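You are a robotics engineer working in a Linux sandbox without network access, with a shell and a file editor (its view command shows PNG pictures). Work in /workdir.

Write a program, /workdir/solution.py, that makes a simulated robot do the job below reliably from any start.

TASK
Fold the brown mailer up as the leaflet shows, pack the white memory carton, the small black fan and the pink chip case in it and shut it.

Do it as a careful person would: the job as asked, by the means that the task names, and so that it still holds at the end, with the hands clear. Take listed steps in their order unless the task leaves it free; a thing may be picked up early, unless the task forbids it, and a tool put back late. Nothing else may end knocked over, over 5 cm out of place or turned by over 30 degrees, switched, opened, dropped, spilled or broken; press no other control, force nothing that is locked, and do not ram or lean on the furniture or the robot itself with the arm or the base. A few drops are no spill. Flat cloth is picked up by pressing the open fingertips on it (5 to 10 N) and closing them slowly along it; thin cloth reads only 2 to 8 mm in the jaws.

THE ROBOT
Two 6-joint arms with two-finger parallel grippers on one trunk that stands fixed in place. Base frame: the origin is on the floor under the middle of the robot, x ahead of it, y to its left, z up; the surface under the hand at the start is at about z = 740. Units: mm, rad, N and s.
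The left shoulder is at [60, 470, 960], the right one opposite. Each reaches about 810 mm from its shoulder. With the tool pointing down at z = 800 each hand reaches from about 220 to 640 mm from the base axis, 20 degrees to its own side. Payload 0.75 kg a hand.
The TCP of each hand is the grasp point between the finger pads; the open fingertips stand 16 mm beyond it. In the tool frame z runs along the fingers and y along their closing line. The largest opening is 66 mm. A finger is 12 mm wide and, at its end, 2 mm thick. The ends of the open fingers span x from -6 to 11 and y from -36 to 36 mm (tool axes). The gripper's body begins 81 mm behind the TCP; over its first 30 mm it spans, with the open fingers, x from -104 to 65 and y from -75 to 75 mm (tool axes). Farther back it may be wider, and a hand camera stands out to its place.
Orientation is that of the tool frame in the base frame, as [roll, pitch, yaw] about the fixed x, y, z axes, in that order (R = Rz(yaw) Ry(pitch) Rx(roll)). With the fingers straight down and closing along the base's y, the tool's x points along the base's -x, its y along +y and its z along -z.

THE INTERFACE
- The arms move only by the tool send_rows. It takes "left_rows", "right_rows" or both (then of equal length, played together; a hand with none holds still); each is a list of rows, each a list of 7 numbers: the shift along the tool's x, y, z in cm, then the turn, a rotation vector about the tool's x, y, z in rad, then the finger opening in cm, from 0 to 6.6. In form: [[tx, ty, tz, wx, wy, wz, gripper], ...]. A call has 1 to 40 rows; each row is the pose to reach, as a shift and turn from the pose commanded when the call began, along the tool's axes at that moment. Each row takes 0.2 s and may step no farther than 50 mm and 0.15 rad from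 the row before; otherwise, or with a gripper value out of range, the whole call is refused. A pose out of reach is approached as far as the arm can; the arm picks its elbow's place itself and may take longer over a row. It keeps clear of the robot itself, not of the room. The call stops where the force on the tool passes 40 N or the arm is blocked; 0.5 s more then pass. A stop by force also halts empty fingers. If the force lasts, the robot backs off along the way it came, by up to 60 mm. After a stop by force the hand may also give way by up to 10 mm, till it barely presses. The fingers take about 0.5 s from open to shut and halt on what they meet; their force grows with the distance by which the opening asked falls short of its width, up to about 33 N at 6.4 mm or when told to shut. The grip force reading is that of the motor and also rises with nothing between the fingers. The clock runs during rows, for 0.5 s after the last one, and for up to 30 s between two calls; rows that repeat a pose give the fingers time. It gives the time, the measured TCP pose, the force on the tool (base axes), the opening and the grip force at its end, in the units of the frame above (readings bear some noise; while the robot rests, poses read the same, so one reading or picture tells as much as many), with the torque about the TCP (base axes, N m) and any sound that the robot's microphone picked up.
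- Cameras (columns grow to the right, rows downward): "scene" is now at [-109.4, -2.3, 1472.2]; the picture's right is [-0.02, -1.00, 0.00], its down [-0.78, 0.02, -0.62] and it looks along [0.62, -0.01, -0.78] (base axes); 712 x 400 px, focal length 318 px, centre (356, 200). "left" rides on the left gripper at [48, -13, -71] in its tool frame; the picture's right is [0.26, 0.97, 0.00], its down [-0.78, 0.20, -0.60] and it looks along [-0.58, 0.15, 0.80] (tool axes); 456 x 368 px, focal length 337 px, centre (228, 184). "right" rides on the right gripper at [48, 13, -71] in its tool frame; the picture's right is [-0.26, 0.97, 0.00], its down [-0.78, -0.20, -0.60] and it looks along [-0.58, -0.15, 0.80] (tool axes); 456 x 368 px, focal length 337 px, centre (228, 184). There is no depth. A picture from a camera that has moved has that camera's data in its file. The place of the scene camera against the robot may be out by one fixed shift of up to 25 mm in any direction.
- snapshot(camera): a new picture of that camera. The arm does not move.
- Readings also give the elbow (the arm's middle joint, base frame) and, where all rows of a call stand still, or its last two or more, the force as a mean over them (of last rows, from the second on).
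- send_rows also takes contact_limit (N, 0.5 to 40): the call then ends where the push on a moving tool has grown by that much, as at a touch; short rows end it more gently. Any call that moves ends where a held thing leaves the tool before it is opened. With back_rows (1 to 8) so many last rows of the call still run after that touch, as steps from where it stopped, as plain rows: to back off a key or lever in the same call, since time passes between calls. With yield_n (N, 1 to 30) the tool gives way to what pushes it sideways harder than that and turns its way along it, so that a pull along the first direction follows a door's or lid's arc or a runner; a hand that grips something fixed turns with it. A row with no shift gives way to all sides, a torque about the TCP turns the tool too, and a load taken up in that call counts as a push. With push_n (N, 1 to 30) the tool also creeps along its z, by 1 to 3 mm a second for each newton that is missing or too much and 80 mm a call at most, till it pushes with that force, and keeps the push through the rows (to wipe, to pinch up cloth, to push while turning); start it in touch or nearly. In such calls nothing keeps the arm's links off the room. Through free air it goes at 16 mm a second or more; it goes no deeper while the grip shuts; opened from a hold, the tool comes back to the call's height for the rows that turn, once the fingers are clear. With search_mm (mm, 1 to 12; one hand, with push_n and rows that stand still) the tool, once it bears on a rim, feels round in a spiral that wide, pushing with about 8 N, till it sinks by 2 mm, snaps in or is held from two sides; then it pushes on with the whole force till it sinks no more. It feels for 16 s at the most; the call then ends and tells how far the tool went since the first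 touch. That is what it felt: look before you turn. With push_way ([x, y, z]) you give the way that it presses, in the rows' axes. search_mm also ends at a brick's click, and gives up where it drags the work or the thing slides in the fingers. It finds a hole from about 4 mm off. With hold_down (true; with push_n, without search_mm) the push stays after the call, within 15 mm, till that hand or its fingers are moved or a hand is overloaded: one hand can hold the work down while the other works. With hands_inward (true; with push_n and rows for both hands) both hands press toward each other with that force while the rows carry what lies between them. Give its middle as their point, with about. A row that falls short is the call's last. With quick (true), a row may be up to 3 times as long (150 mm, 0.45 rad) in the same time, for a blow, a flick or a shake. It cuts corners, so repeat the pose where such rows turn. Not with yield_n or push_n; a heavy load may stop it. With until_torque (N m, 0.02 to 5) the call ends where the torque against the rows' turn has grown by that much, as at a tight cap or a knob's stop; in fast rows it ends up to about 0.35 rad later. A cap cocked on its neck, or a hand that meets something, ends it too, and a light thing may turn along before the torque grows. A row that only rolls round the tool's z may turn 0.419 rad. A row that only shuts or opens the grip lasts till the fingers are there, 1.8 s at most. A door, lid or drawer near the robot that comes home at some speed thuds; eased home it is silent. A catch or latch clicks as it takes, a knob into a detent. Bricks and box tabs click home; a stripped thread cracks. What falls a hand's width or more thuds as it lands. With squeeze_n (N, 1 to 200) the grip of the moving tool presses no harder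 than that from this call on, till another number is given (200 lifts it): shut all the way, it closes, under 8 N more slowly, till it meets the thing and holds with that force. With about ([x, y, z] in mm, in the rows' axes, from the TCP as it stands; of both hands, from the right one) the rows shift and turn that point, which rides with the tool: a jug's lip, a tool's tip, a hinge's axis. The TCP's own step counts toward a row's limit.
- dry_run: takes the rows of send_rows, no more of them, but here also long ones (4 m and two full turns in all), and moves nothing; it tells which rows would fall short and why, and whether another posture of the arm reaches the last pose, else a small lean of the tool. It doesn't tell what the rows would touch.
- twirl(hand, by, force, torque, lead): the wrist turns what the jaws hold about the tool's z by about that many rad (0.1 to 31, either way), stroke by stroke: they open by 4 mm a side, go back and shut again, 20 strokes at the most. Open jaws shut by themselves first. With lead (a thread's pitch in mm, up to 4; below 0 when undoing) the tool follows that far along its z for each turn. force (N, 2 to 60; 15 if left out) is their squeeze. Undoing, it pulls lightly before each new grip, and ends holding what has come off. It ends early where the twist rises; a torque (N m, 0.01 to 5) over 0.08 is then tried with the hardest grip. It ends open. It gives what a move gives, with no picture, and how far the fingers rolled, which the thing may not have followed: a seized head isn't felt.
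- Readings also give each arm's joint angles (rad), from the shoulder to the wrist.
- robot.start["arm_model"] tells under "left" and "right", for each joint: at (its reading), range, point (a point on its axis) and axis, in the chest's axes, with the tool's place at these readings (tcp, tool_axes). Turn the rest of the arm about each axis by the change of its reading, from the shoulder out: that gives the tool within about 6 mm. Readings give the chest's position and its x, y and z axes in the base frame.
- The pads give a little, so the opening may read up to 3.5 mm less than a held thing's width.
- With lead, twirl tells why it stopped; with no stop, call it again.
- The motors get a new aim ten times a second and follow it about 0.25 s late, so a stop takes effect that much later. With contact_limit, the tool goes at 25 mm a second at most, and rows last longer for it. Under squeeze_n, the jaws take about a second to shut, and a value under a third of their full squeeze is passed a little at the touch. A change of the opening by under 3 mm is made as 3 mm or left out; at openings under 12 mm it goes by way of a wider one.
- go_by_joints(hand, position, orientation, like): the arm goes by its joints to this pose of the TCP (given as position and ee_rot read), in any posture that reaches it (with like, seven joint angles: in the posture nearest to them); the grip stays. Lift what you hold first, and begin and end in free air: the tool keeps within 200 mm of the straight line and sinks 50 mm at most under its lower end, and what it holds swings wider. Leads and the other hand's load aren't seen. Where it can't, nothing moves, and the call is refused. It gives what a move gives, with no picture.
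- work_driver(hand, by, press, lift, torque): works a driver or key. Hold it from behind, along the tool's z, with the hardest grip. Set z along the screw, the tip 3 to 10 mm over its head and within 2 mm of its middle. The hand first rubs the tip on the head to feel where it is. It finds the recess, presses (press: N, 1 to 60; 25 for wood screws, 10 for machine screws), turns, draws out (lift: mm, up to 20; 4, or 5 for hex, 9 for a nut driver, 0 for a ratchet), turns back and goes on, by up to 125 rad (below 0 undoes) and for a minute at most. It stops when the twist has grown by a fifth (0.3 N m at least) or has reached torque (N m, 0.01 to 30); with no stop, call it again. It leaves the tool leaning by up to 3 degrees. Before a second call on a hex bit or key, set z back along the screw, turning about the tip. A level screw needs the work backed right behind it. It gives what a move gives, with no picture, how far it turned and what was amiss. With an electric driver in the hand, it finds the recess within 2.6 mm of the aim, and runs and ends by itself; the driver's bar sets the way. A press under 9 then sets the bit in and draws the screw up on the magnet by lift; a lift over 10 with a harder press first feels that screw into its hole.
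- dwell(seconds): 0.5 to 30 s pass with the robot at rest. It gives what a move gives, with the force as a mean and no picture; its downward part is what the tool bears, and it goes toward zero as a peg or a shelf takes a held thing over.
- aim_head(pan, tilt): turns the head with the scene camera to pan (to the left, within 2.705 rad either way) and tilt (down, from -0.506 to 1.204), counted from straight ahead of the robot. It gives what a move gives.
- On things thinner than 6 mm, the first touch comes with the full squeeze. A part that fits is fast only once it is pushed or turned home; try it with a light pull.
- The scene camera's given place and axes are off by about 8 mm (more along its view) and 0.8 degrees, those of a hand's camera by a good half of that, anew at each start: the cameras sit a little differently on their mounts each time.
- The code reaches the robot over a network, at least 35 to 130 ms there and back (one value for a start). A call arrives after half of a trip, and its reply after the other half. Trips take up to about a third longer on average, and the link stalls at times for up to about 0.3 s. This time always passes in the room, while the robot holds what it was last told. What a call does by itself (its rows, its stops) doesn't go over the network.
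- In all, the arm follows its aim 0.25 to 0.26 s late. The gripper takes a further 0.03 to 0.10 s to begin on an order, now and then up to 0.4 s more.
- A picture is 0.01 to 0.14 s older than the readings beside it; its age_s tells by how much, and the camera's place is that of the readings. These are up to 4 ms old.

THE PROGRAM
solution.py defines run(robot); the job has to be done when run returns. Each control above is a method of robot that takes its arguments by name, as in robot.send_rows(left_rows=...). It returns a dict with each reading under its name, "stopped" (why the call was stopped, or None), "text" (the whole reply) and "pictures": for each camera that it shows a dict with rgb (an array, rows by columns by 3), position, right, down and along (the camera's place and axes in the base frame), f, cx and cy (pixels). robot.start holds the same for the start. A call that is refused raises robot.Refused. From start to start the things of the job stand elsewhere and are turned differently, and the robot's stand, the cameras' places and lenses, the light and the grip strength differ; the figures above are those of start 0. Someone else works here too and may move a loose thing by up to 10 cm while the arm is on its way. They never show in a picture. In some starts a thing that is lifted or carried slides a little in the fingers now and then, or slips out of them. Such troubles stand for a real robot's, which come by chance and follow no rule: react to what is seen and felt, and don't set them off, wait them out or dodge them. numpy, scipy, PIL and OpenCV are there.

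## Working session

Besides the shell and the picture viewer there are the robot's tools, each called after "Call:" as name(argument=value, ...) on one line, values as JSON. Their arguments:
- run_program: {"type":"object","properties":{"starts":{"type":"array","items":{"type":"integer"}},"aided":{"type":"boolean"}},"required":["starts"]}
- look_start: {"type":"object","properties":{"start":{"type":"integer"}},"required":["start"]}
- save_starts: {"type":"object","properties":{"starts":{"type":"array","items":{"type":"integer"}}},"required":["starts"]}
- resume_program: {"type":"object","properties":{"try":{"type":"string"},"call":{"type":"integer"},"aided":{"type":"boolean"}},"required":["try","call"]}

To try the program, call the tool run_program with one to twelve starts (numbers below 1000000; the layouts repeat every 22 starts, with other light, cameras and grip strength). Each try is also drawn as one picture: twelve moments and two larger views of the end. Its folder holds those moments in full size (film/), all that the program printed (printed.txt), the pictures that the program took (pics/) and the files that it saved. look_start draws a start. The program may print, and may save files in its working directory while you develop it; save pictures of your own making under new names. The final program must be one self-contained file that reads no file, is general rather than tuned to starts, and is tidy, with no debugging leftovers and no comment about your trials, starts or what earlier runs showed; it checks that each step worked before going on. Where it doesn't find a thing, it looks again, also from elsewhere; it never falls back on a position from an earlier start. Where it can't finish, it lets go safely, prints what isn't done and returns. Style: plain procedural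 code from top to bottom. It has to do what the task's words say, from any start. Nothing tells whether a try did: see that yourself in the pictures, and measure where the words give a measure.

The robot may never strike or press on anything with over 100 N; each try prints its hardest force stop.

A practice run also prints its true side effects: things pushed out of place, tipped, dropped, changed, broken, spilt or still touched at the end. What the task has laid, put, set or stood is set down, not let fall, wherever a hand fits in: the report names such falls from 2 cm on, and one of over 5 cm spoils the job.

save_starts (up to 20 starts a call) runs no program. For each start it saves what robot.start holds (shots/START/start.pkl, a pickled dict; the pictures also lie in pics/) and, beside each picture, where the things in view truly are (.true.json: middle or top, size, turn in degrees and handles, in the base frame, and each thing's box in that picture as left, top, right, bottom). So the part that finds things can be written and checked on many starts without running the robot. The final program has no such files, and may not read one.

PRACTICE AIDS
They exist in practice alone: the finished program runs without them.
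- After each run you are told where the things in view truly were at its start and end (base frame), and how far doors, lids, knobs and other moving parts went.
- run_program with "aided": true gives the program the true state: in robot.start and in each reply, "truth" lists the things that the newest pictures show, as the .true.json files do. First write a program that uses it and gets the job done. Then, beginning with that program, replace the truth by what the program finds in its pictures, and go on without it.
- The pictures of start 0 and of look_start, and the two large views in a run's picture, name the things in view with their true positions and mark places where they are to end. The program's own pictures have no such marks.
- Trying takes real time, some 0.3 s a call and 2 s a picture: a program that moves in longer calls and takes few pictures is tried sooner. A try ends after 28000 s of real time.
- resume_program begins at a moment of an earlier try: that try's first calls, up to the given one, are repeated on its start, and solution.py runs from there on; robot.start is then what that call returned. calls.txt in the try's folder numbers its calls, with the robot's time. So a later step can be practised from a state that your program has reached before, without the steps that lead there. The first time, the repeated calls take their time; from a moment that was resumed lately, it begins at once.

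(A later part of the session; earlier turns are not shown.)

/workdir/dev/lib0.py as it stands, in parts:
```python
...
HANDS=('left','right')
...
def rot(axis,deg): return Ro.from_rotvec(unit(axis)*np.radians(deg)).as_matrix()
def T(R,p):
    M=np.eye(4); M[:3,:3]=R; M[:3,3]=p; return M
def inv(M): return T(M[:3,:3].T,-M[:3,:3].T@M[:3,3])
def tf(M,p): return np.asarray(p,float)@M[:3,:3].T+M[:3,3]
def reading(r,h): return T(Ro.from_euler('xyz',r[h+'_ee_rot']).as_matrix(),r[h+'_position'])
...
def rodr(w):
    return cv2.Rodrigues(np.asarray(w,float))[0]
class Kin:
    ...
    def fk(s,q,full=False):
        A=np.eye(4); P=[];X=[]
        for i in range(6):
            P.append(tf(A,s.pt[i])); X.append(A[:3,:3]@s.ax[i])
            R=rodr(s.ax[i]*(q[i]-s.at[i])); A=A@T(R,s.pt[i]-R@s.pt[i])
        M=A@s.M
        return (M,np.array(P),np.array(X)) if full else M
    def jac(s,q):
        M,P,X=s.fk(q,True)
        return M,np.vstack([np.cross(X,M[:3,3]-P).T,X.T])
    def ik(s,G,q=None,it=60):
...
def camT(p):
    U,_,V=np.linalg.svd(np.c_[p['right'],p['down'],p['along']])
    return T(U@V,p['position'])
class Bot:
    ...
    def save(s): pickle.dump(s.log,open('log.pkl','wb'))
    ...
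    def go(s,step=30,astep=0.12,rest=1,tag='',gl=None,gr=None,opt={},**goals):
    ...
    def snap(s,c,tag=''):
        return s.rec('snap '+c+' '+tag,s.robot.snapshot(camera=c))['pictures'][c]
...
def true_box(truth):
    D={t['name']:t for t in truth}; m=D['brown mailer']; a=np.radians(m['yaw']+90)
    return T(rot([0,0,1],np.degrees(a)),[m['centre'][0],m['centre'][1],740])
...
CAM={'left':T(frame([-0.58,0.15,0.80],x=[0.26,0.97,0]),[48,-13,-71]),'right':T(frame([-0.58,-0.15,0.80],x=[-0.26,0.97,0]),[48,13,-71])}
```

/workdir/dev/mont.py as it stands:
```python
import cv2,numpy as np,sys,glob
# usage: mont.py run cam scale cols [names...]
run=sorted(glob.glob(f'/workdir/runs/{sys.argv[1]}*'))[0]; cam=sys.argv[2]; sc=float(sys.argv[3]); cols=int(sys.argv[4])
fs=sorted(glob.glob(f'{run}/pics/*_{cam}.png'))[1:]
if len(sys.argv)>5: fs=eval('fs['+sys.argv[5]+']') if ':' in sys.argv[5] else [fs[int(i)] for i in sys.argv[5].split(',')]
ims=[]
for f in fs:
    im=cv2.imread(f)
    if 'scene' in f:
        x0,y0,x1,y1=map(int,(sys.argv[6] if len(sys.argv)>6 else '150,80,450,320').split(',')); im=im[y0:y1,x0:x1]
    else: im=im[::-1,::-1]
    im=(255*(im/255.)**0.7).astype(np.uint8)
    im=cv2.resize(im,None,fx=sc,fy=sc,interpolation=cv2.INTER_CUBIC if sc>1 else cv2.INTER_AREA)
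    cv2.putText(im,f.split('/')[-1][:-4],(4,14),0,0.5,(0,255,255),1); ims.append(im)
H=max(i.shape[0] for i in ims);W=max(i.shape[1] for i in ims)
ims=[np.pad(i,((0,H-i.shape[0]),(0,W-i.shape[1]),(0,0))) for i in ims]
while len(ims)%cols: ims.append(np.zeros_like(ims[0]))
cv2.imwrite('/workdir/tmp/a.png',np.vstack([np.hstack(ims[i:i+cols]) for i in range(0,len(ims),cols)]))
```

View /workdir/tmp/b.png

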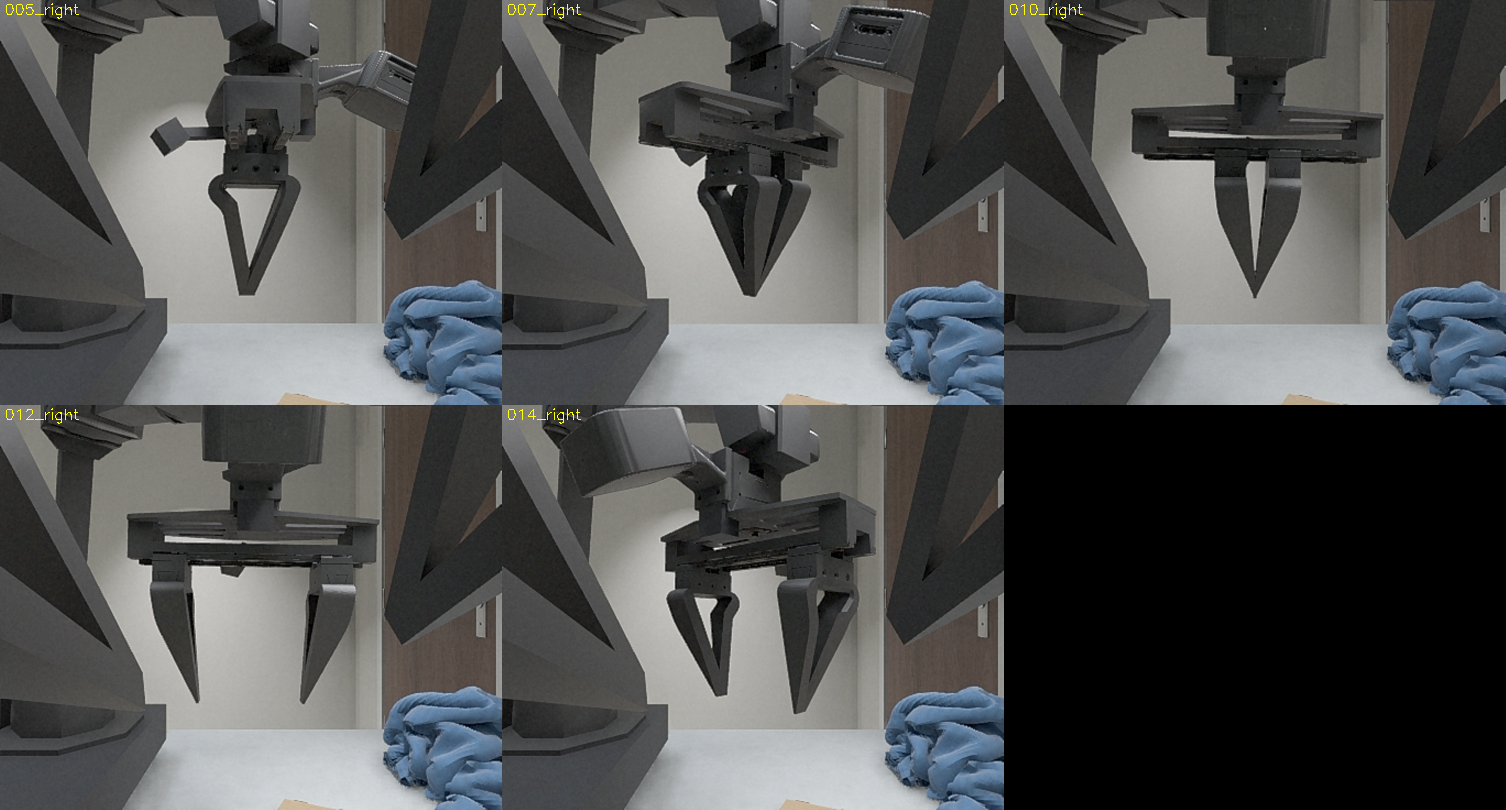

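View /workdir/tmp/a.png

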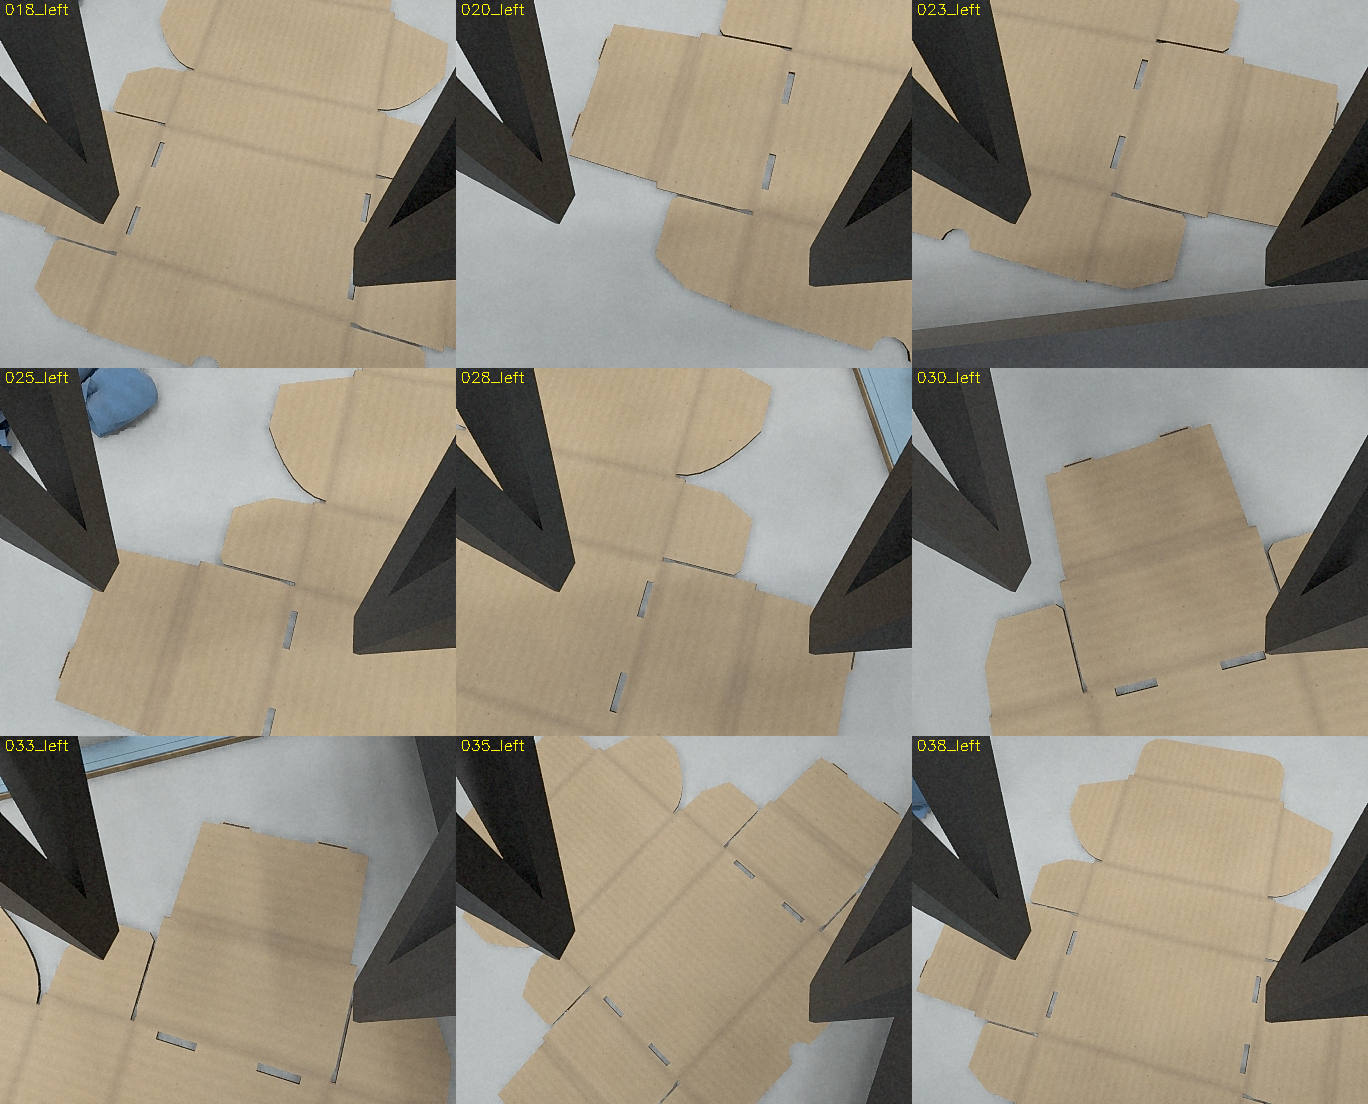

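```bash
cd /workdir; cat > dev/rect.py <<'EOF'
exec(open('/workdir/dev/lib0.py').read())
from scipy.optimize import least_squares
log=pickle.load(open('/workdir/runs/004_start0/log.pkl','rb'))
pics=[d['pictures']['left'] for t,c,d in log if t.startswith('snap left')]
B=T(rot([0,0,1],-22.3),[339.7,214.2,740])
def proj(C,p,P):
    q=tf(inv(C),P); return q[...,:2]/q[...,2:]*p['f']+[p['cx']-.5,p['cy']-.5]
def rectify(p,C,s=2.,z=2.6):
    u,v=np.meshgrid(np.arange(310,-140,-1/s),np.arange(250,-250,-1/s),indexing='ij')
    uv=proj(C,p,np.dstack([u,v,0*u+z])).astype(np.float32)
    return cv2.remap(p['rgb'],uv[...,0],uv[...,1],cv2.INTER_CUBIC)
if __name__=='__main__':
    ims=[]
    for p in pics:
        im=rectify(p,inv(B)@camT(p),1.)
        for u in (-122,-59,59,122,236): cv2.line(im,(0,310-u),(500,310-u),(255,0,0),1)
        for v in (-98,98,-161,161): cv2.line(im,(250-v,0),(250-v,450),(255,0,0),1)
        ims.append(im)
    cv2.imwrite('/workdir/tmp/a.png',np.vstack([np.hstack(ims[i:i+3]) for i in (0,3,6)])[...,::-1])
EOF
python3 dev/rect.py
```

```text
(no output)
```

View /workdir/tmp/a.png

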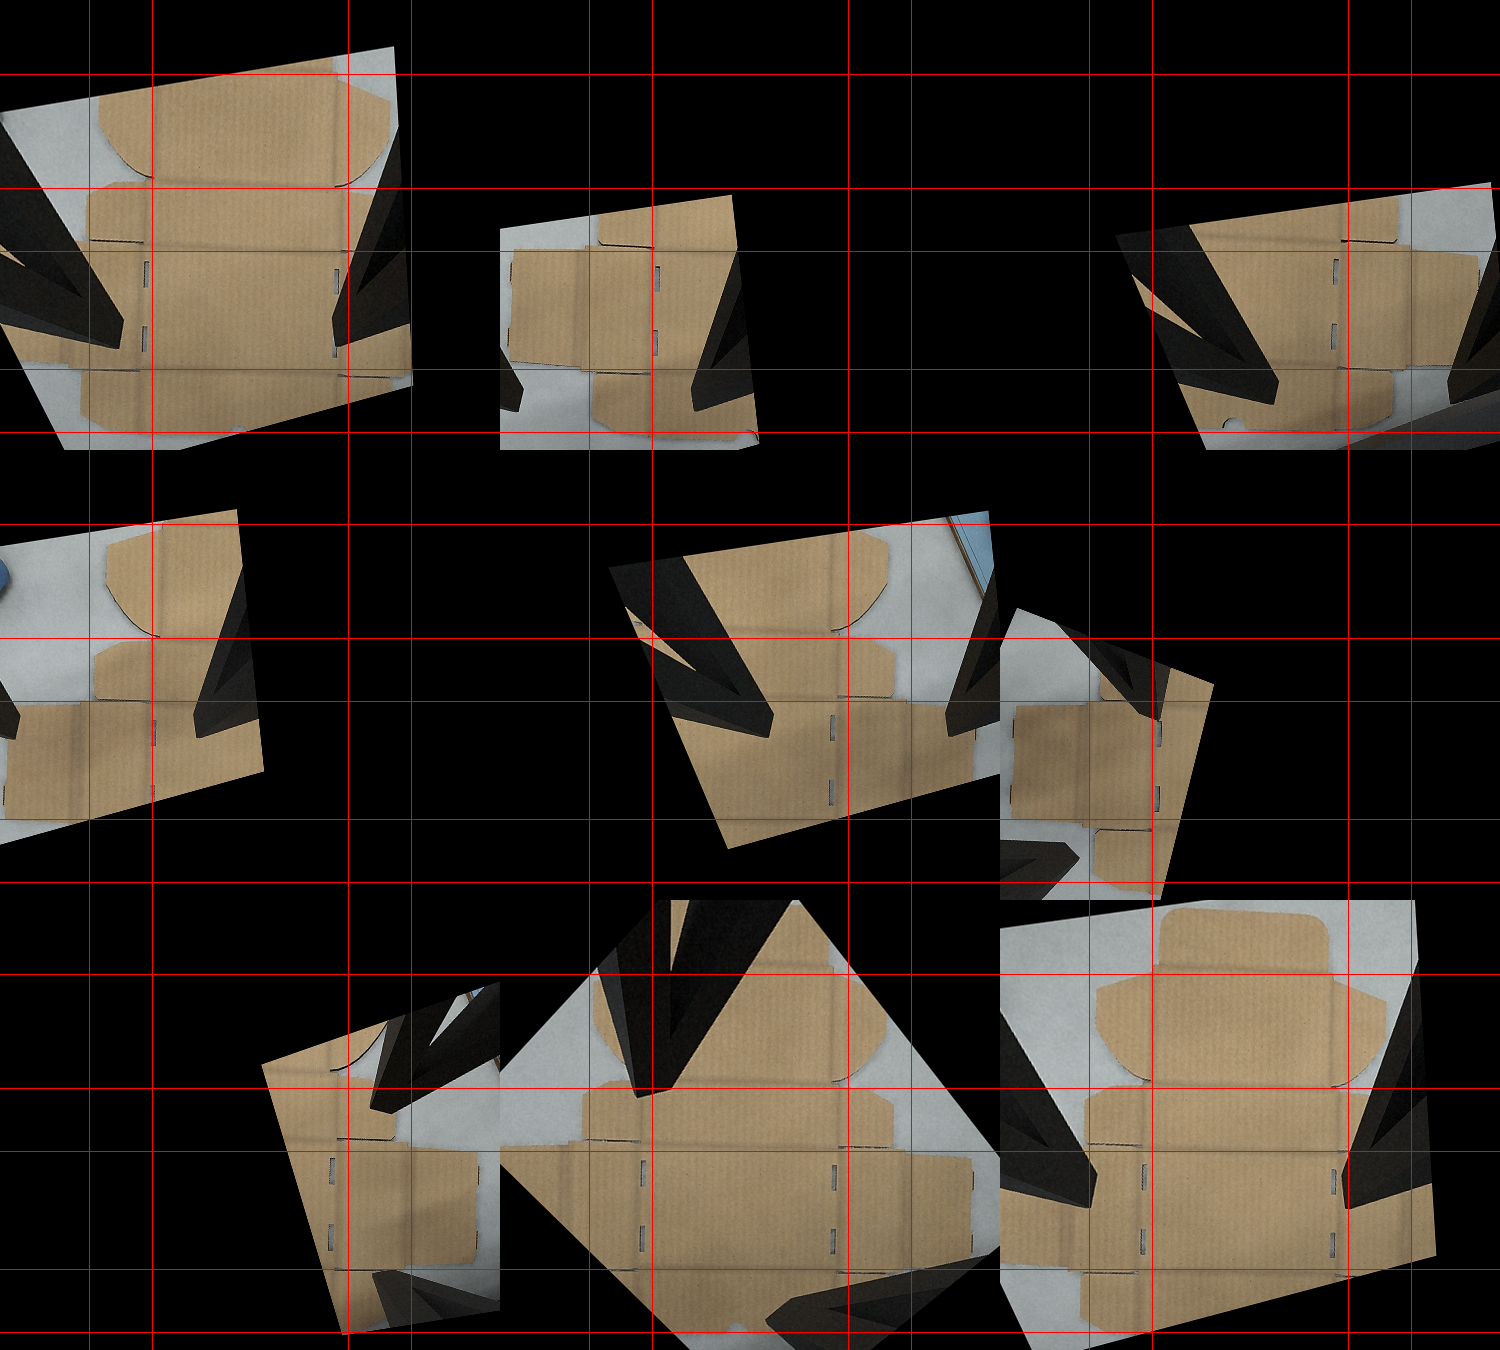

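```bash
cd /workdir; cat > dev/fitout.py <<'EOF'
exec(open('/workdir/dev/rect.py').read().split("if __name__")[0])
from scipy.ndimage import map_coordinates, gaussian_filter
P0=dict(fw=122,fv=95,e0=61,e1=120,ec=128,ed=107,el=152,sw=59,sv=164,iw=56,il=229,w0=124,w1=130,w1v=108,w2=150,w2v=130,w3=178,wl=144,w4=217,w5=231,lv=87,tv=84,tl=294,s0=20,s1=45,sa=89,sb=94)
def segs(d):
    S=[]
    def add(*pts):
        for a,b in zip(pts[:-1],pts[1:]): S.append((a,b))
    g=type('g',(),d)
    add((-g.fw,14),(-g.fw,g.fv-2))
    add((-g.e1,99),(-g.e1,g.ec),(-g.ed,g.el),(-g.e0-5,g.el))
    add((-g.sw,154),(-g.sw,g.sv-2));add((-g.iw,g.sv+6),(-g.iw,g.il),(-47,g.il));add((-17,g.il),(17,g.il));add((47,g.il),(g.iw,g.il),(g.iw,g.sv+6));add((g.sw,g.sv-2),(g.sw,154))
    add((g.e0+5,g.el),(g.ed,g.el),(g.e1,g.ec),(g.e1,104))
    add((g.w1,g.w1v),(g.w2,g.w2v),(g.w3,g.wl),(g.w4,g.wl),(g.w5,g.lv+3))
    add((240,g.tv),(g.tl-22,g.tv));add((g.tl,g.tv-22),(g.tl,0))
    for a,b in ((g.s0,g.s1),(-g.s1,-g.s0)): add((a,g.sa),(b,g.sa),(b,g.sb),(a,g.sb),(a,g.sa))
    S=np.array(S,float)
    return np.concatenate([S,S[:,::-1]*[1,-1]])
S0=segs(P0); idx=[];fr=[]
for i,(a,b) in enumerate(S0):
    L=np.linalg.norm(b-a);n=max(1,int(L/3))
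    idx+=[i]*n; fr+=list((np.arange(n)+1)/(n+1))
idx=np.array(idx);fr=np.array(fr)[:,None]
def pts(d):
    S=segs(d); a,b=S[idx,0],S[idx,1]; t=(b-a)/np.linalg.norm(b-a,axis=1)[:,None]
    return np.c_[a+(b-a)*fr,np.full(len(a),2.6)],np.c_[t,0*t[:,0]]
def match(p,C,d,rad):
    P,t=pts(d); im=p['rgb'].astype(float); F=gaussian_filter((im[...,0]-im[...,2]),0.7); V=im.sum(2)
    n3=np.c_[-t[:,1],t[:,0],0*t[:,0]]
    uv=proj(C,p,P); tt=proj(C,p,P+t)-uv; n=np.c_[-tt[:,1],tt[:,0]]; n/=np.linalg.norm(n,axis=1)[:,None]
    n*=np.sign(((proj(C,p,P+n3)-uv)*n).sum(1))[:,None]
    s=np.arange(-rad,rad+.01,.25); X=uv[:,None]+s[None,:,None]*n[:,None]
    f=lambda I,o: map_coordinates(I,[X[...,1]+o*n[:,None,1],X[...,0]+o*n[:,None,0]],order=1,mode='nearest')
    G=(f(F,-1)-f(F,1))*(f(V,3)>280)*(X[...,0]>2)*(X[...,0]<453)*(X[...,1]>2)*(X[...,1]<365)
    k=G.argmax(1); ok=(G.max(1)>15)&(k>0)&(k<len(s)-1)
    return ok,uv+s[k,None]*n,n
Cs=[inv(B)@camT(p) for p in pics]; d=dict(P0); keys=list(d)
def upd(C,x): return C@T(rodr(x[:3]),x[3:6])
for it,rad in enumerate([35,25,15,8,5,4,3,3,2,2,2]):
    M=[match(p,C,d,rad) for p,C in zip(pics,Cs)]
    free=it>3
    def res(x):
        dd=dict(d); 
        if free: dd.update({k:d[k]+x[54+i] for i,k in enumerate(keys)})
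        P,_=pts(dd); r=[((proj(upd(C,x[6*i:]),p,P[ok])-uv[ok])*n[ok]).sum(1) for i,(p,C,(ok,uv,n)) in enumerate(zip(pics,Cs,M))]
        return np.concatenate(r+[x[54:]*.05,x[:54]*np.tile([30,30,30,.1,.1,.1],9)*(1 if it<3 else .05),[(dd['fw']-122)*.5]])
    o=least_squares(res,np.zeros(54+len(keys)),loss='soft_l1',f_scale=rad/6,x_scale=np.r_[np.tile([.004]*3+[1]*3,9),np.ones(len(keys))],max_nfev=15); x=o.x
    Cs=[upd(C,x[6*i:]) for i,C in enumerate(Cs)]
    if free: d.update({k:d[k]+x[54+i] for i,k in enumerate(keys)})
    print(rad,np.median(np.abs(o.fun)),[m[0].sum() for m in M])
print({k:round(float(v),1) for k,v in d.items()})
acc=0;W=0
for p,C in zip(pics,Cs):
    E=inv(inv(B)@camT(p))@C; R0=(inv(B)@camT(p))
    print(C[:3,3]-R0[:3,3],np.degrees(Ro.from_matrix(C[:3,:3]@R0[:3,:3].T).as_rotvec()))
    im=rectify(p,C,3.).astype(float); m=cv2.erode((cv2.blur(im.sum(2),(15,15))>200).astype(np.uint8),np.ones((25,25)))[...,None]/C[2,3]**4
    acc=acc+im*m; W=W+m
acc=acc+acc[:,::-1]; W=W+W[:,::-1]
im=np.clip((acc/(W+1e-20)-50)*1.8,0,255).astype(np.uint8)[:,:800].copy()
for a,b in segs(d): cv2.line(im,(int((250-a[1])*3*16),int((310-a[0])*3*16)),(int((250-b[1])*3*16),int((310-b[0])*3*16)),(255,0,0),1,cv2.LINE_AA,4)
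for u in range(-140,310,20): cv2.line(im,(0,(310-u)*3),(8,(310-u)*3),(0,255,0)); cv2.putText(im,str(u),(10,(310-u)*3+4),0,.35,(0,255,0))
for v in range(0,250,20): cv2.line(im,((250-v)*3,0),((250-v)*3,8),(0,255,0)); cv2.putText(im,str(v),((250-v)*3-8,20),0,.35,(0,255,0))
for u,v in ((59,30),(-59,30),(121.9,30),(236.1,30),(0,98.25),(0,161.4),(0,168.1),(90,95),(180,87.3)): cv2.circle(im,(int((250-v)*3),int((310-u)*3)),2,(0,0,255),-1)
cv2.imwrite('/workdir/tmp/a.png',im[...,::-1])
pickle.dump((Cs,d),open('/workdir/tmp/fit.pkl','wb'))
EOF
python3 dev/fitout.py
```

```text
35 1.0401727209472982 [np.int64(259), np.int64(157), np.int64(122), np.int64(158), np.int64(130), np.int64(123), np.int64(122), np.int64(266), np.int64(319)]
25 0.9704322775854715 [np.int64(263), np.int64(158), np.int64(128), np.int64(159), np.int64(133), np.int64(131), np.int64(122), np.int64(294), np.int64(334)]
15 0.9669969513410082 [np.int64(264), np.int64(159), np.int64(131), np.int64(160), np.int64(133), np.int64(131), np.int64(124), np.int64(292), np.int64(335)]
8 0.9165818219000087 [np.int64(263), np.int64(159), np.int64(130), np.int64(160), np.int64(133), np.int64(132), np.int64(123), np.int64(293), np.int64(335)]
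5 0.22227459147985984 [np.int64(263), np.int64(160), np.int64(130), np.int64(160), np.int64(133), np.int64(132), np.int64(121), np.int64(289), np.int64(335)]
4 0.20264226498266327 [np.int64(260), np.int64(141), np.int64(116), np.int64(145), np.int64(126), np.int64(119), np.int64(113), np.int64(275), np.int64(329)]
3 0.18117359408857125 [np.int64(245), np.int64(152), np.int64(113), np.int64(140), np.int64(116), np.int64(130), np.int64(119), np.int64(284), np.int64(329)]
3 0.20961013342459836 [np.int64(244), np.int64(115), np.int64(93), np.int64(121), np.int64(116), np.int64(92), np.int64(88), np.int64(246), np.int64(313)]
2 0.2036598029978006 [np.int64(243), np.int64(115), np.int64(93), np.int64(121), np.int64(116), np.int64(92), np.int64(88), np.int64(244), np.int64(311)]
2 0.2207120906108903 [np.int64(243), np.int64(115), np.int64(94), np.int64(121), np.int64(116), np.int64(92), np.int64(88), np.int64(244), np.int64(311)]
2 0.22586447933876544 [np.int64(242), np.int64(115), np.int64(94), np.int64(121), np.int64(116), np.int64(92), np.int64(88), np.int64(244), np.int64(311)]
{'fw': 122.0, 'fv': 99.0, 'e0': 52.1, 'e1': 118.9, 'ec': 123.1, 'ed': 104.1, 'el': 149.8, 'sw': 62.5, 'sv': 227.4, 'iw': 53.2, 'il': 229.2, 'w0': 124.0, 'w1': 129.2, 'w1v': 104.6, 'w2': 144.8, 'w2v': 122.4, 'w3': 172.4, 'wl': 141.0, 'w4': 211.3, 'w5': 228.0, 'lv': 90.9, 'tv': 82.5, 'tl': 293.7, 's0': 18.7, 's1': 43.3, 'sa': 89.4, 'sb': 93.9}
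[ 1.22  0.03 -8.89] [-2.02 -0.21  1.54]
[  0.59  -0.41 -10.22] [-1.51 -0.73  1.88]
[-1.07 -1.22 -7.65] [-1.66 -0.12  1.71]
[ -0.05   0.18 -10.53] [-1.57 -0.86  1.49]
[ 0.3  -0.4  -6.98] [-1.74  0.14  1.31]
[ 0.83  1.78 -8.44] [-1.11 -0.94  2.  ]
[ -1.56   3.34 -11.32] [-2.83  0.65  1.15]
[ -0.94   2.15 -11.71] [-2.29  0.16  0.98]
[ 0.27  1.11 -8.82] [-2.07 -0.3   1.13]
```

View /workdir/tmp/a.png

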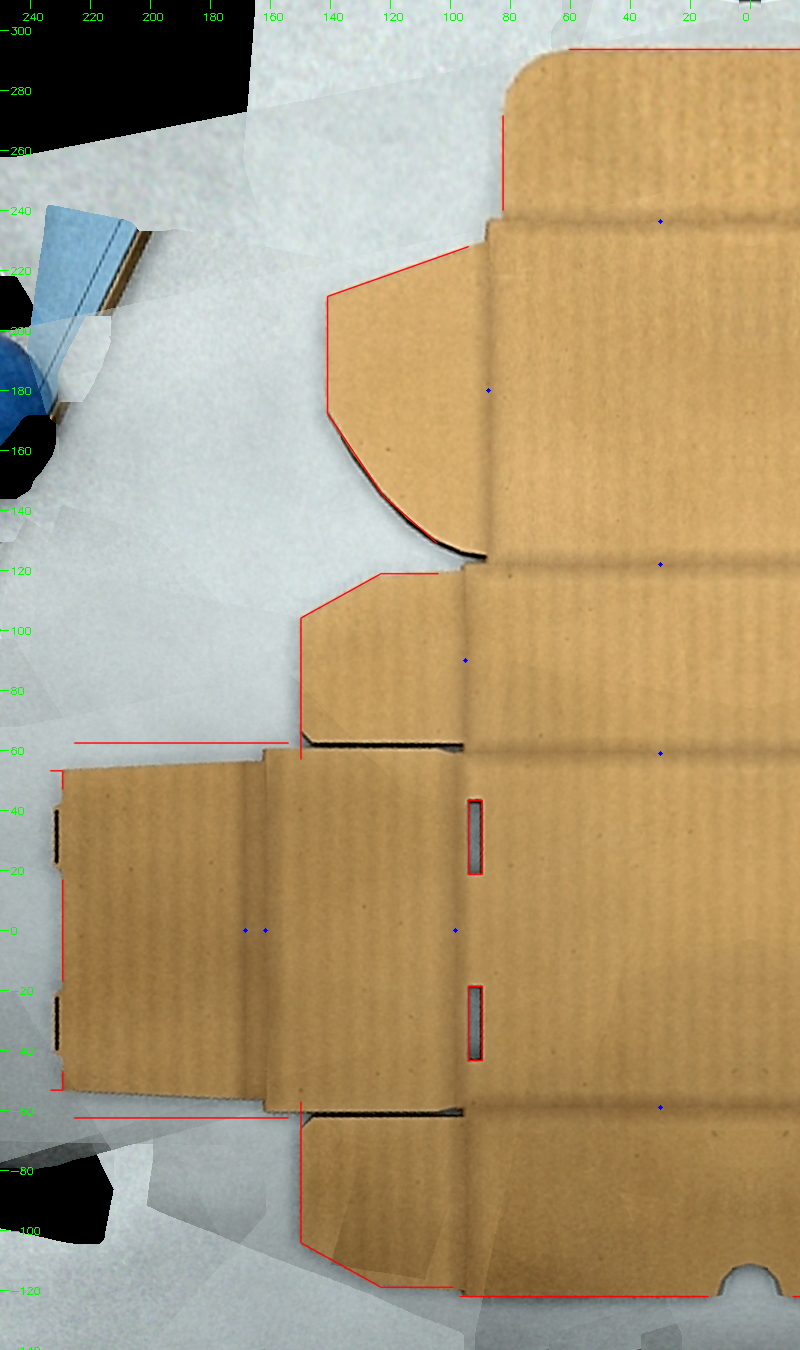

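```bash
cd /workdir
cat > dev/e2.py <<'EOF'
def run(robot):
    b=Bot(robot); K={h:Kin(robot.start,h) for h in HANDS}
    B=true_box(robot.start['truth'])
    D=np.diag([-1.,1,-1]); rng=np.random.default_rng(1)
    park={'left':T(D,[300,400,1030]),'right':T(D,[300,-400,1030])}
    b.go(**park); b.snap('scene')
    for h,sg in (('left',1),('right',-1)):
        n=0
        while n<26:
            az=rng.uniform(-180,180); tilt=rng.uniform(0,55)
            R=rot([-np.sin(np.radians(az)),np.cos(np.radians(az)),0],-tilt)@rot([0,0,1],-sg*40+rng.uniform(-100,100))@D
            G=T(R,tf(B,[rng.uniform(-120,200),rng.uniform(-220,220),rng.uniform(70,160)]))
            C=G@CAM[h]
            if C[2,2]>-0.55: continue
            hit=tf(inv(B),C[:3,3]-C[:3,2]*(C[2,3]-740)/C[2,2])
            if abs(hit[0]-20)>100 or not 60<abs(hit[1])<150: continue
            q,e=K[h].ik(G)
            if e>1 or q[4]<0.35 or q[2]<0.4 or abs(q[5])>2.5 or abs(q[3])>1.3 or tf(G,[0,0,-120])[0]<270: continue
            if np.linalg.norm(Ro.from_matrix(b.cmd[h][:3,:3].T@R).as_rotvec())>1.6: continue
            b.go(**{h:G},rest=2,step=45,astep=.14); b.snap(h); n+=1
        b.go(**{h:park[h]})
    b.save()
EOF
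cat dev/lib0.py dev/e2.py > solution.py
```

```text
(no output)
```

Call:
run_program(starts=[6,3], aided=true)

```text
start 6: the program ran to its end; ended at 137 s after 108 calls; force stops 0; side effects: none; picture: runs/005_start6/film.png
truly, at the start (base frame, mm): brown mailer middle [341.0, 49.0, 741.0], turned -77.0 degrees; white memory carton middle [401.0, -261.0, 756.0], turned -85.0 degrees; brown mailer inside top [345.0, 50.0, 743.0], turned -77.0 degrees; small black fan middle [316.0, -269.0, 756.0], turned -81.0 degrees; pink chip case middle [482.0, -254.0, 756.0], turned -90.0 degrees; brown mailer front wall middle [253.0, 29.0, 741.0], turned to 0.0 degrees (shut 90.0, open 0.0); brown mailer left front ear middle [227.0, 148.0, 741.0], turned to -0.0 degrees (shut 90.0, open 0.0); brown mailer left outer wall middle [312.0, 176.0, 741.0], turned to -0.0 degrees (shut 90.0, open 0.0); brown mailer right front ear middle [280.0, -89.0, 741.0], turned to -0.0 degrees (shut 90.0, open 0.0); order board middle [401.0, -261.0, 744.0], turned -85.0 degrees; brown mailer back wall middle [429.0, 69.0, 741.0], turned to -0.0 degrees (shut 90.0, open 0.0); brown mailer right outer wall middle [369.0, -78.0, 741.0], turned to -0.0 degrees (shut 90.0, open 0.0); brown mailer left wall top middle [305.0, 210.0, 741.0], turned to 0.0 degrees (shut 90.0, open 0.0); brown mailer left back ear middle [401.0, 187.0, 741.0], turned to 0.0 degrees (shut 90.0, open 0.0); brown mailer right wall top middle [377.0, -112.0, 741.0], turned to 0.0 degrees (shut 90.0, open 0.0); brown mailer left inner wall middle [297.0, 243.0, 741.0], turned to 0.0 degrees (shut 90.0, open 0.0)
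truly, at the end (base frame, mm): brown mailer middle [341.0, 49.0, 741.0], turned -77.0 degrees; white memory carton middle [401.0, -261.0, 756.0], turned -85.0 degrees; brown mailer inside top [345.0, 50.0, 743.0], turned -77.0 degrees; small black fan middle [316.0, -269.0, 756.0], turned -81.0 degrees; pink chip case middle [482.0, -254.0, 756.0], turned -90.0 degrees; brown mailer left inner wall middle [297.0, 243.0, 741.0], turned to 0.0 degrees (shut 90.0, open 0.0); order board middle [401.0, -261.0, 744.0], turned -85.0 degrees; brown mailer left wall top middle [305.0, 210.0, 741.0], turned to 0.0 degrees (shut 90.0, open 0.0); brown mailer left outer wall middle [312.0, 176.0, 741.0], turned to -0.0 degrees (shut 90.0, open 0.0); brown mailer left back ear middle [401.0, 187.0, 741.0], turned to 0.0 degrees (shut 90.0, open 0.0); brown mailer left front ear middle [227.0, 148.0, 741.0], turned to -0.0 degrees (shut 90.0, open 0.0); brown mailer right inner wall middle [384.0, -146.0, 741.0], turned to 0.0 degrees (shut 90.0, open 0.0); brown mailer left lid wing middle [492.0, 196.0, 741.0], turned to 0.0 degrees (shut 90.0, open 0.0); red thumb nut middle [578.0, -642.0, 850.0], turned -90.0 degrees; brown mailer right wall top middle [377.0, -112.0, 741.0], turned to 0.0 degrees (shut 90.0, open 0.0); brown mailer right front ear middle [280.0, -89.0, 741.0], turned to -0.0 degrees (shut 90.0, open 0.0)
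truly, parts that move: brown mailer front wall turns from 90 (shut) to 0 (open) degrees: 0 at the start, 0 to 0 on the way, 0 at the end; brown mailer left front ear turns from 90 (shut) to 0 (open) degrees: -0 at the start, -0 to -0 on the way, -0 at the end; brown mailer left outer wall turns from 90 (shut) to 0 (open) degrees: -0 at the start, -0 to -0 on the way, -0 at the end; brown mailer right front ear turns from 90 (shut) to 0 (open) degrees: -0 at the start, -0 to -0 on the way, -0 at the end; brown mailer back wall turns from 90 (shut) to 0 (open) degrees: -0 at the start, -0 to -0 on the way, -0 at the end; brown mailer right outer wall turns from 90 (shut) to 0 (open) degrees: -0 at the start, -0 to -0 on the way, -0 at the end; brown mailer left wall top turns from 90 (shut) to 0 (open) degrees: 0 at the start, 0 to 0 on the way, 0 at the end; brown mailer left back ear turns from 90 (shut) to 0 (open) degrees: 0 at the start, 0 to 0 on the way, 0 at the end

start 3: the program ran to its end; ended at 141 s after 108 calls; force stops 0; side effects: none; picture: runs/005_start3/film.png
truly, at the start (base frame, mm): brown mailer middle [407.0, 193.0, 741.0], turned -90.0 degrees; white memory carton middle [469.0, -188.0, 756.0], turned -84.0 degrees; brown mailer inside top [411.0, 193.0, 743.0], turned -90.0 degrees; small black fan middle [385.0, -197.0, 756.0], turned -80.0 degrees; pink chip case middle [551.0, -179.0, 756.0], turned -89.0 degrees; brown mailer front wall middle [317.0, 193.0, 741.0], turned to 0.0 degrees (shut 90.0, open 0.0); brown mailer right outer wall middle [408.0, 63.0, 741.0], turned to -0.0 degrees (shut 90.0, open 0.0); brown mailer right front ear middle [318.0, 72.0, 741.0], turned to -0.0 degrees (shut 90.0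, open 0.0); brown mailer back wall middle [498.0, 194.0, 741.0], turned to -0.0 degrees (shut 90.0, open 0.0); brown mailer right wall top middle [408.0, 29.0, 741.0], turned to 0.0 degrees (shut 90.0, open 0.0); brown mailer left front ear middle [318.0, 314.0, 741.0], turned to -0.0 degrees (shut 90.0, open 0.0); brown mailer left outer wall middle [407.0, 323.0, 741.0], turned to -0.0 degrees (shut 90.0, open 0.0); brown mailer right back ear middle [497.0, 73.0, 741.0], turned to 0.0 degrees (shut 90.0, open 0.0); brown mailer right inner wall middle [408.0, -6.0, 741.0], turned to 0.0 degrees (shut 90.0, open 0.0); order board middle [469.0, -188.0, 744.0], turned -84.0 degrees; brown mailer left back ear middle [496.0, 315.0, 741.0], turned to 0.0 degrees (shut 90.0, open 0.0)
truly, at the end (base frame, mm): brown mailer middle [407.0, 193.0, 741.0], turned -90.0 degrees; white memory carton middle [469.0, -188.0, 756.0], turned -84.0 degrees; brown mailer inside top [411.0, 193.0, 743.0], turned -90.0 degrees; small black fan middle [385.0, -197.0, 756.0], turned -80.0 degrees; pink chip case middle [551.0, -179.0, 756.0], turned -89.0 degrees; red thumb nut middle [578.0, -492.0, 850.0], turned -90.0 degrees; slotted guard middle [578.0, -550.0, 835.0], turned -90.0 degrees; regulator board middle [578.0, -550.0, 819.0], turned -90.0 degrees; brown mailer left front ear middle [318.0, 314.0, 741.0], turned to -0.0 degrees (shut 90.0, open 0.0); brown mailer left inner wall middle [407.0, 393.0, 741.0], turned to 0.0 degrees (shut 90.0, open 0.0); brown mailer left wall top middle [407.0, 358.0, 741.0], turned to 0.0 degrees (shut 90.0, open 0.0); brown mailer left outer wall middle [407.0, 323.0, 741.0], turned to -0.0 degrees (shut 90.0, open 0.0); charger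 middle [610.0, -550.0, 796.0], turned -90.0 degrees; capacitor holder middle [530.0, -700.0, 746.0], turned -90.0 degrees; brown mailer front wall middle [317.0, 193.0, 741.0], turned to 0.0 degrees (shut 90.0, open 0.0); brown mailer left back ear middle [496.0, 315.0, 741.0], turned to 0.0 degrees (shut 90.0, open 0.0)
truly, parts that move: brown mailer front wall turns from 90 (shut) to 0 (open) degrees: 0 at the start, 0 to 0 on the way, 0 at the end; brown mailer right outer wall turns from 90 (shut) to 0 (open) degrees: -0 at the start, -0 to -0 on the way, -0 at the end; brown mailer right front ear turns from 90 (shut) to 0 (open) degrees: -0 at the start, -0 to -0 on the way, -0 at the end; brown mailer back wall turns from 90 (shut) to 0 (open) degrees: -0 at the start, -0 to -0 on the way, -0 at the end; brown mailer right wall top turns from 90 (shut) to 0 (open) degrees: 0 at the start, 0 to 0 on the way, 0 at the end; brown mailer left front ear turns from 90 (shut) to 0 (open) degrees: -0 at the start, -0 to -0 on the way, -0 at the end; brown mailer left outer wall turns from 90 (shut) to 0 (open) degrees: -0 at the start, -0 to -0 on the way, -0 at the end; brown mailer right back ear turns from 90 (shut) to 0 (open) degrees: 0 at the start, 0 to 0 on the way, 0 at the end
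```

```bash
cd /workdir; cat > dev/vis0.py <<'EOF'
from scipy.ndimage import map_coordinates
from scipy.optimize import least_squares
CARD=2.6
HALF=[(-111,0),(-113,6),(-118,9.5),(-122,10.5),(-122,95.5),(-119,96),(-119,123),(-104,149.8),(-66,149.8),(-60.5,150),(-60.5,162.3),(-56.5,162.3),(-56.5,168),(-53.2,229.2),(-42,229.2),(-40,231.5),(-22,231.5),(-20,229.2),(20,229.2),(22,231.5),(40,231.5),(42,229.2),(53.2,229.2),(56.5,168),(56.5,162.3),(60.5,162.3),(60.5,150),(66,149.8),(104,149.8),(119,123),(119,96),(122,95.5),(123,88),(125.3,94),(129.2,104.6),(136,114),(144.8,123),(158,132.8),(172.4,141),(211.3,141),(229.5,88),(237,88),(237,82.5),(273,82.5),(283,79.7),(290.7,72.3),(293.7,61.5),(293.7,0)]
OUTLINE=np.array(HALF+[(u,-v) for u,v in HALF[-2:0:-1]])
SLOTS=[np.array([(a,c),(b,c),(b,d),(a,d)]) for a,b in ((18.7,43.3),(-43.3,-18.7)) for c,d in ((89.4,93.9),(-93.9,-89.4))]
def rim_points():
    P=[];N=[]
    for poly in [OUTLINE]+SLOTS:
        for a,b in zip(poly,np.roll(poly,-1,0)):
            L=np.linalg.norm(b-a)
            if L<4 or (L<7 and poly is OUTLINE): continue
            n=max(1,int(L/4)); t=(b-a)/L
            for i in range(n): P.append(np.r_[a+(b-a)*(i+1)/(n+1),CARD]); N.append([-t[1],t[0],0])
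    return np.array(P),np.array(N)
RIM,RIMN=rim_points()
def proj(C,p,P):
    q=(np.asarray(P,float)-C[:3,3])@C[:3,:3]
    return q[...,:2]/np.maximum(q[...,2:],1)*p['f']+[p['cx']-.5,p['cy']-.5]
def tint(p):
    if 'tint' not in p:
        im=cv2.GaussianBlur(p['rgb'].astype(np.float32),(0,0),.7)
        p['tint']=np.log((im[...,0]+12)/(im[...,2]+12)); p['light']=im.mean(2)
    return p['tint'],p['light']
def rim_match(p,C,rad):
    F,V=tint(p); H,W=F.shape
    uv=proj(C,p,RIM); tt=proj(C,p,RIM+np.cross(RIMN,[0,0,1]))-uv
    n=np.c_[-tt[:,1],tt[:,0]]; n/=np.linalg.norm(n,axis=1)[:,None]+1e-9
    n*=np.sign(((proj(C,p,RIM+RIMN)-uv)*n).sum(1))[:,None]
    s=np.arange(-rad,rad+.01,.5 if rad>6 else .25); X=uv[:,None]+s[None,:,None]*n[:,None]
    f=lambda I,o: map_coordinates(I,[X[...,1]+o*n[:,None,1],X[...,0]+o*n[:,None,0]],order=1,mode='nearest')
    lim=.45*np.percentile(V[::4,::4],70)
    G=(f(F,-1)-f(F,1))*(f(V,2.5)>lim)*(f(V,-2.5)>lim)*(X[...,0]>2)*(X[...,0]<W-3)*(X[...,1]>2)*(X[...,1]<H-3)
    k=G.argmax(1); ok=(G.max(1)>.12)&(k>0)&(k<len(s)-1)
    return RIM[ok],(uv+s[k,None]*n)[ok],n[ok]
def upd(C,x): return C@T(rodr(x[:3]),x[3:6])
def rim_fit(p,C0):
    x=np.zeros(6)
    for rad in (45,30,20,10,5,3,2.5):
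        P,uv,n=rim_match(p,upd(C0,x),rad)
        w=np.array([30,30,30,.1,.1,.1])*(rad/2 if rad>6 else .2)
        o=least_squares(lambda x:np.r_[((proj(upd(C0,x),p,P)-uv)*n).sum(1),x*w],x,loss='cauchy',f_scale=rad/5,x_scale=[.004]*3+[1]*3,max_nfev=12); x=o.x
    return upd(C0,x),(P,uv,n),np.median(np.abs(o.fun[:-6])),np.linalg.inv(o.jac.T@o.jac)
EOF
cat > dev/ident.py <<'EOF'
exec(open('/workdir/dev/lib0.py').read());exec(open('/workdir/dev/vis0.py').read())
out={}
for s in (6,3):
    log=pickle.load(open(f'/workdir/runs/005_start{s}/log.pkl','rb')); st=pickle.load(open(f'/workdir/shots/{s}/start.pkl','rb'))
    B=true_box(log[0][2]['truth'])
    for h in HANDS:
        rows=[]
        for i,(t,c,d) in enumerate(log):
            if t.startswith('snap '+h):
                p=d['pictures'][h]; r=log[i-1][2]; C0=inv(B)@camT(p)
                C,m,e,cov=rim_fit(p,C0)
                rows.append(dict(C=B@C,C0=camT(p),m=m,e=e,q=np.array(r[h+'_joint angles'])[J],M=reading(r,h),F=np.r_[r[h+'_force'],r[h+'_moment']],cmd=c[h],p={k:p[k] for k in ('f','cx','cy')},cov=cov,qprev=np.array(log[i-3][2].get(h+'_joint angles',np.zeros(7)))[J]))
        print(s,h,[(len(r['m'][0]),round(float(r['e']),2)) for r in rows])
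        print(np.mean([(inv(r['M'])@r['C0'])[:3] for r in rows],0).round(4).tolist(),np.std([(inv(r['M'])@r['C0'])[:3,3] for r in rows],0))
        K=Kin(st,h); print('fk-reading',np.abs([K.fk(r['q'])[:3,3]-r['M'][:3,3] for r in rows]).max(0))
        out[s,h]=rows,B
pickle.dump(out,open('/workdir/tmp/ident.pkl','wb'))
EOF
python3 dev/ident.py
```

```text
6 left [(120, 0.28), (129, 0.26), (145, 0.26), (118, 0.25), (81, 0.45), (64, 0.37), (159, 0.23), (149, 0.24), (136, 0.25), (70, 0.09), (135, 0.25), (230, 0.25), (116, 0.25), (67, 0.48), (93, 0.5), (139, 0.23), (120, 0.23), (209, 0.25), (53, 0.26), (48, 0.21), (94, 0.23), (136, 0.27), (148, 0.24), (166, 0.24), (154, 0.26), (100, 0.25)]
[[0.2558, -0.7761, -0.5764, 48.1188], [0.9667, 0.2056, 0.1521, -12.9508], [0.0004, -0.5961, 0.8029, -72.4401]] [0.51 0.53 0.3 ]
fk-reading [0.52 0.63 0.64]
6 right [(74, 0.33), (140, 0.23), (299, 0.25), (122, 0.24), (213, 0.27), (126, 0.25), (128, 0.25), (77, 0.24), (151, 0.22), (153, 0.25), (104, 0.23), (141, 0.25), (101, 0.22), (56, 0.18), (100, 0.27), (241, 0.25), (101, 0.23), (109, 0.26), (130, 0.27), (167, 0.24), (215, 0.24), (81, 0.26), (108, 0.24), (109, 0.24), (114, 0.23), (157, 0.25)]
[[-0.2562, -0.7756, -0.5769, 47.9822], [0.9666, -0.2065, -0.1518, 12.2577], [-0.0014, -0.5965, 0.8026, -70.5549]] [0.37 0.21 0.21]
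fk-reading [0.54 0.65 0.8 ]
3 left [(90, 0.24), (95, 0.23), (119, 0.24), (117, 0.22), (147, 0.25), (151, 0.23), (108, 0.24), (34, 0.44), (128, 0.28), (121, 0.24), (181, 0.23), (149, 0.25), (91, 0.25), (182, 0.24), (114, 0.21), (130, 0.26), (184, 0.25), (119, 0.23), (110, 0.3), (57, 0.48), (125, 0.24), (156, 0.2), (185, 0.24), (189, 0.24), (71, 0.28), (56, 0.23)]
[[0.2564, -0.7756, -0.5768, 48.1172], [0.9666, 0.2053, 0.1536, -12.7273], [-0.0008, -0.5969, 0.8023, -72.2327]] [0.33 0.35 0.17]
fk-reading [0.75 0.56 0.64]
3 right [(112, 0.24), (64, 0.24), (83, 0.22), (127, 0.25), (127, 0.25), (41, 0.19), (96, 0.25), (68, 0.22), (114, 0.25), (85, 0.25), (112, 0.24), (82, 0.24), (129, 0.24), (95, 0.25), (89, 0.2), (111, 0.24), (50, 0.18), (83, 0.22), (165, 0.26), (122, 0.25), (143, 0.26), (146, 0.27), (224, 0.24), (67, 0.24), (193, 0.25), (79, 0.24)]
[[-0.255, -0.7758, -0.5772, 48.1995], [0.9669, -0.205, -0.1517, 12.5271], [-0.0006, -0.5968, 0.8024, -70.5644]] [0.27 0.29 0.23]
fk-reading [0.89 0.93 0.8 ]
```

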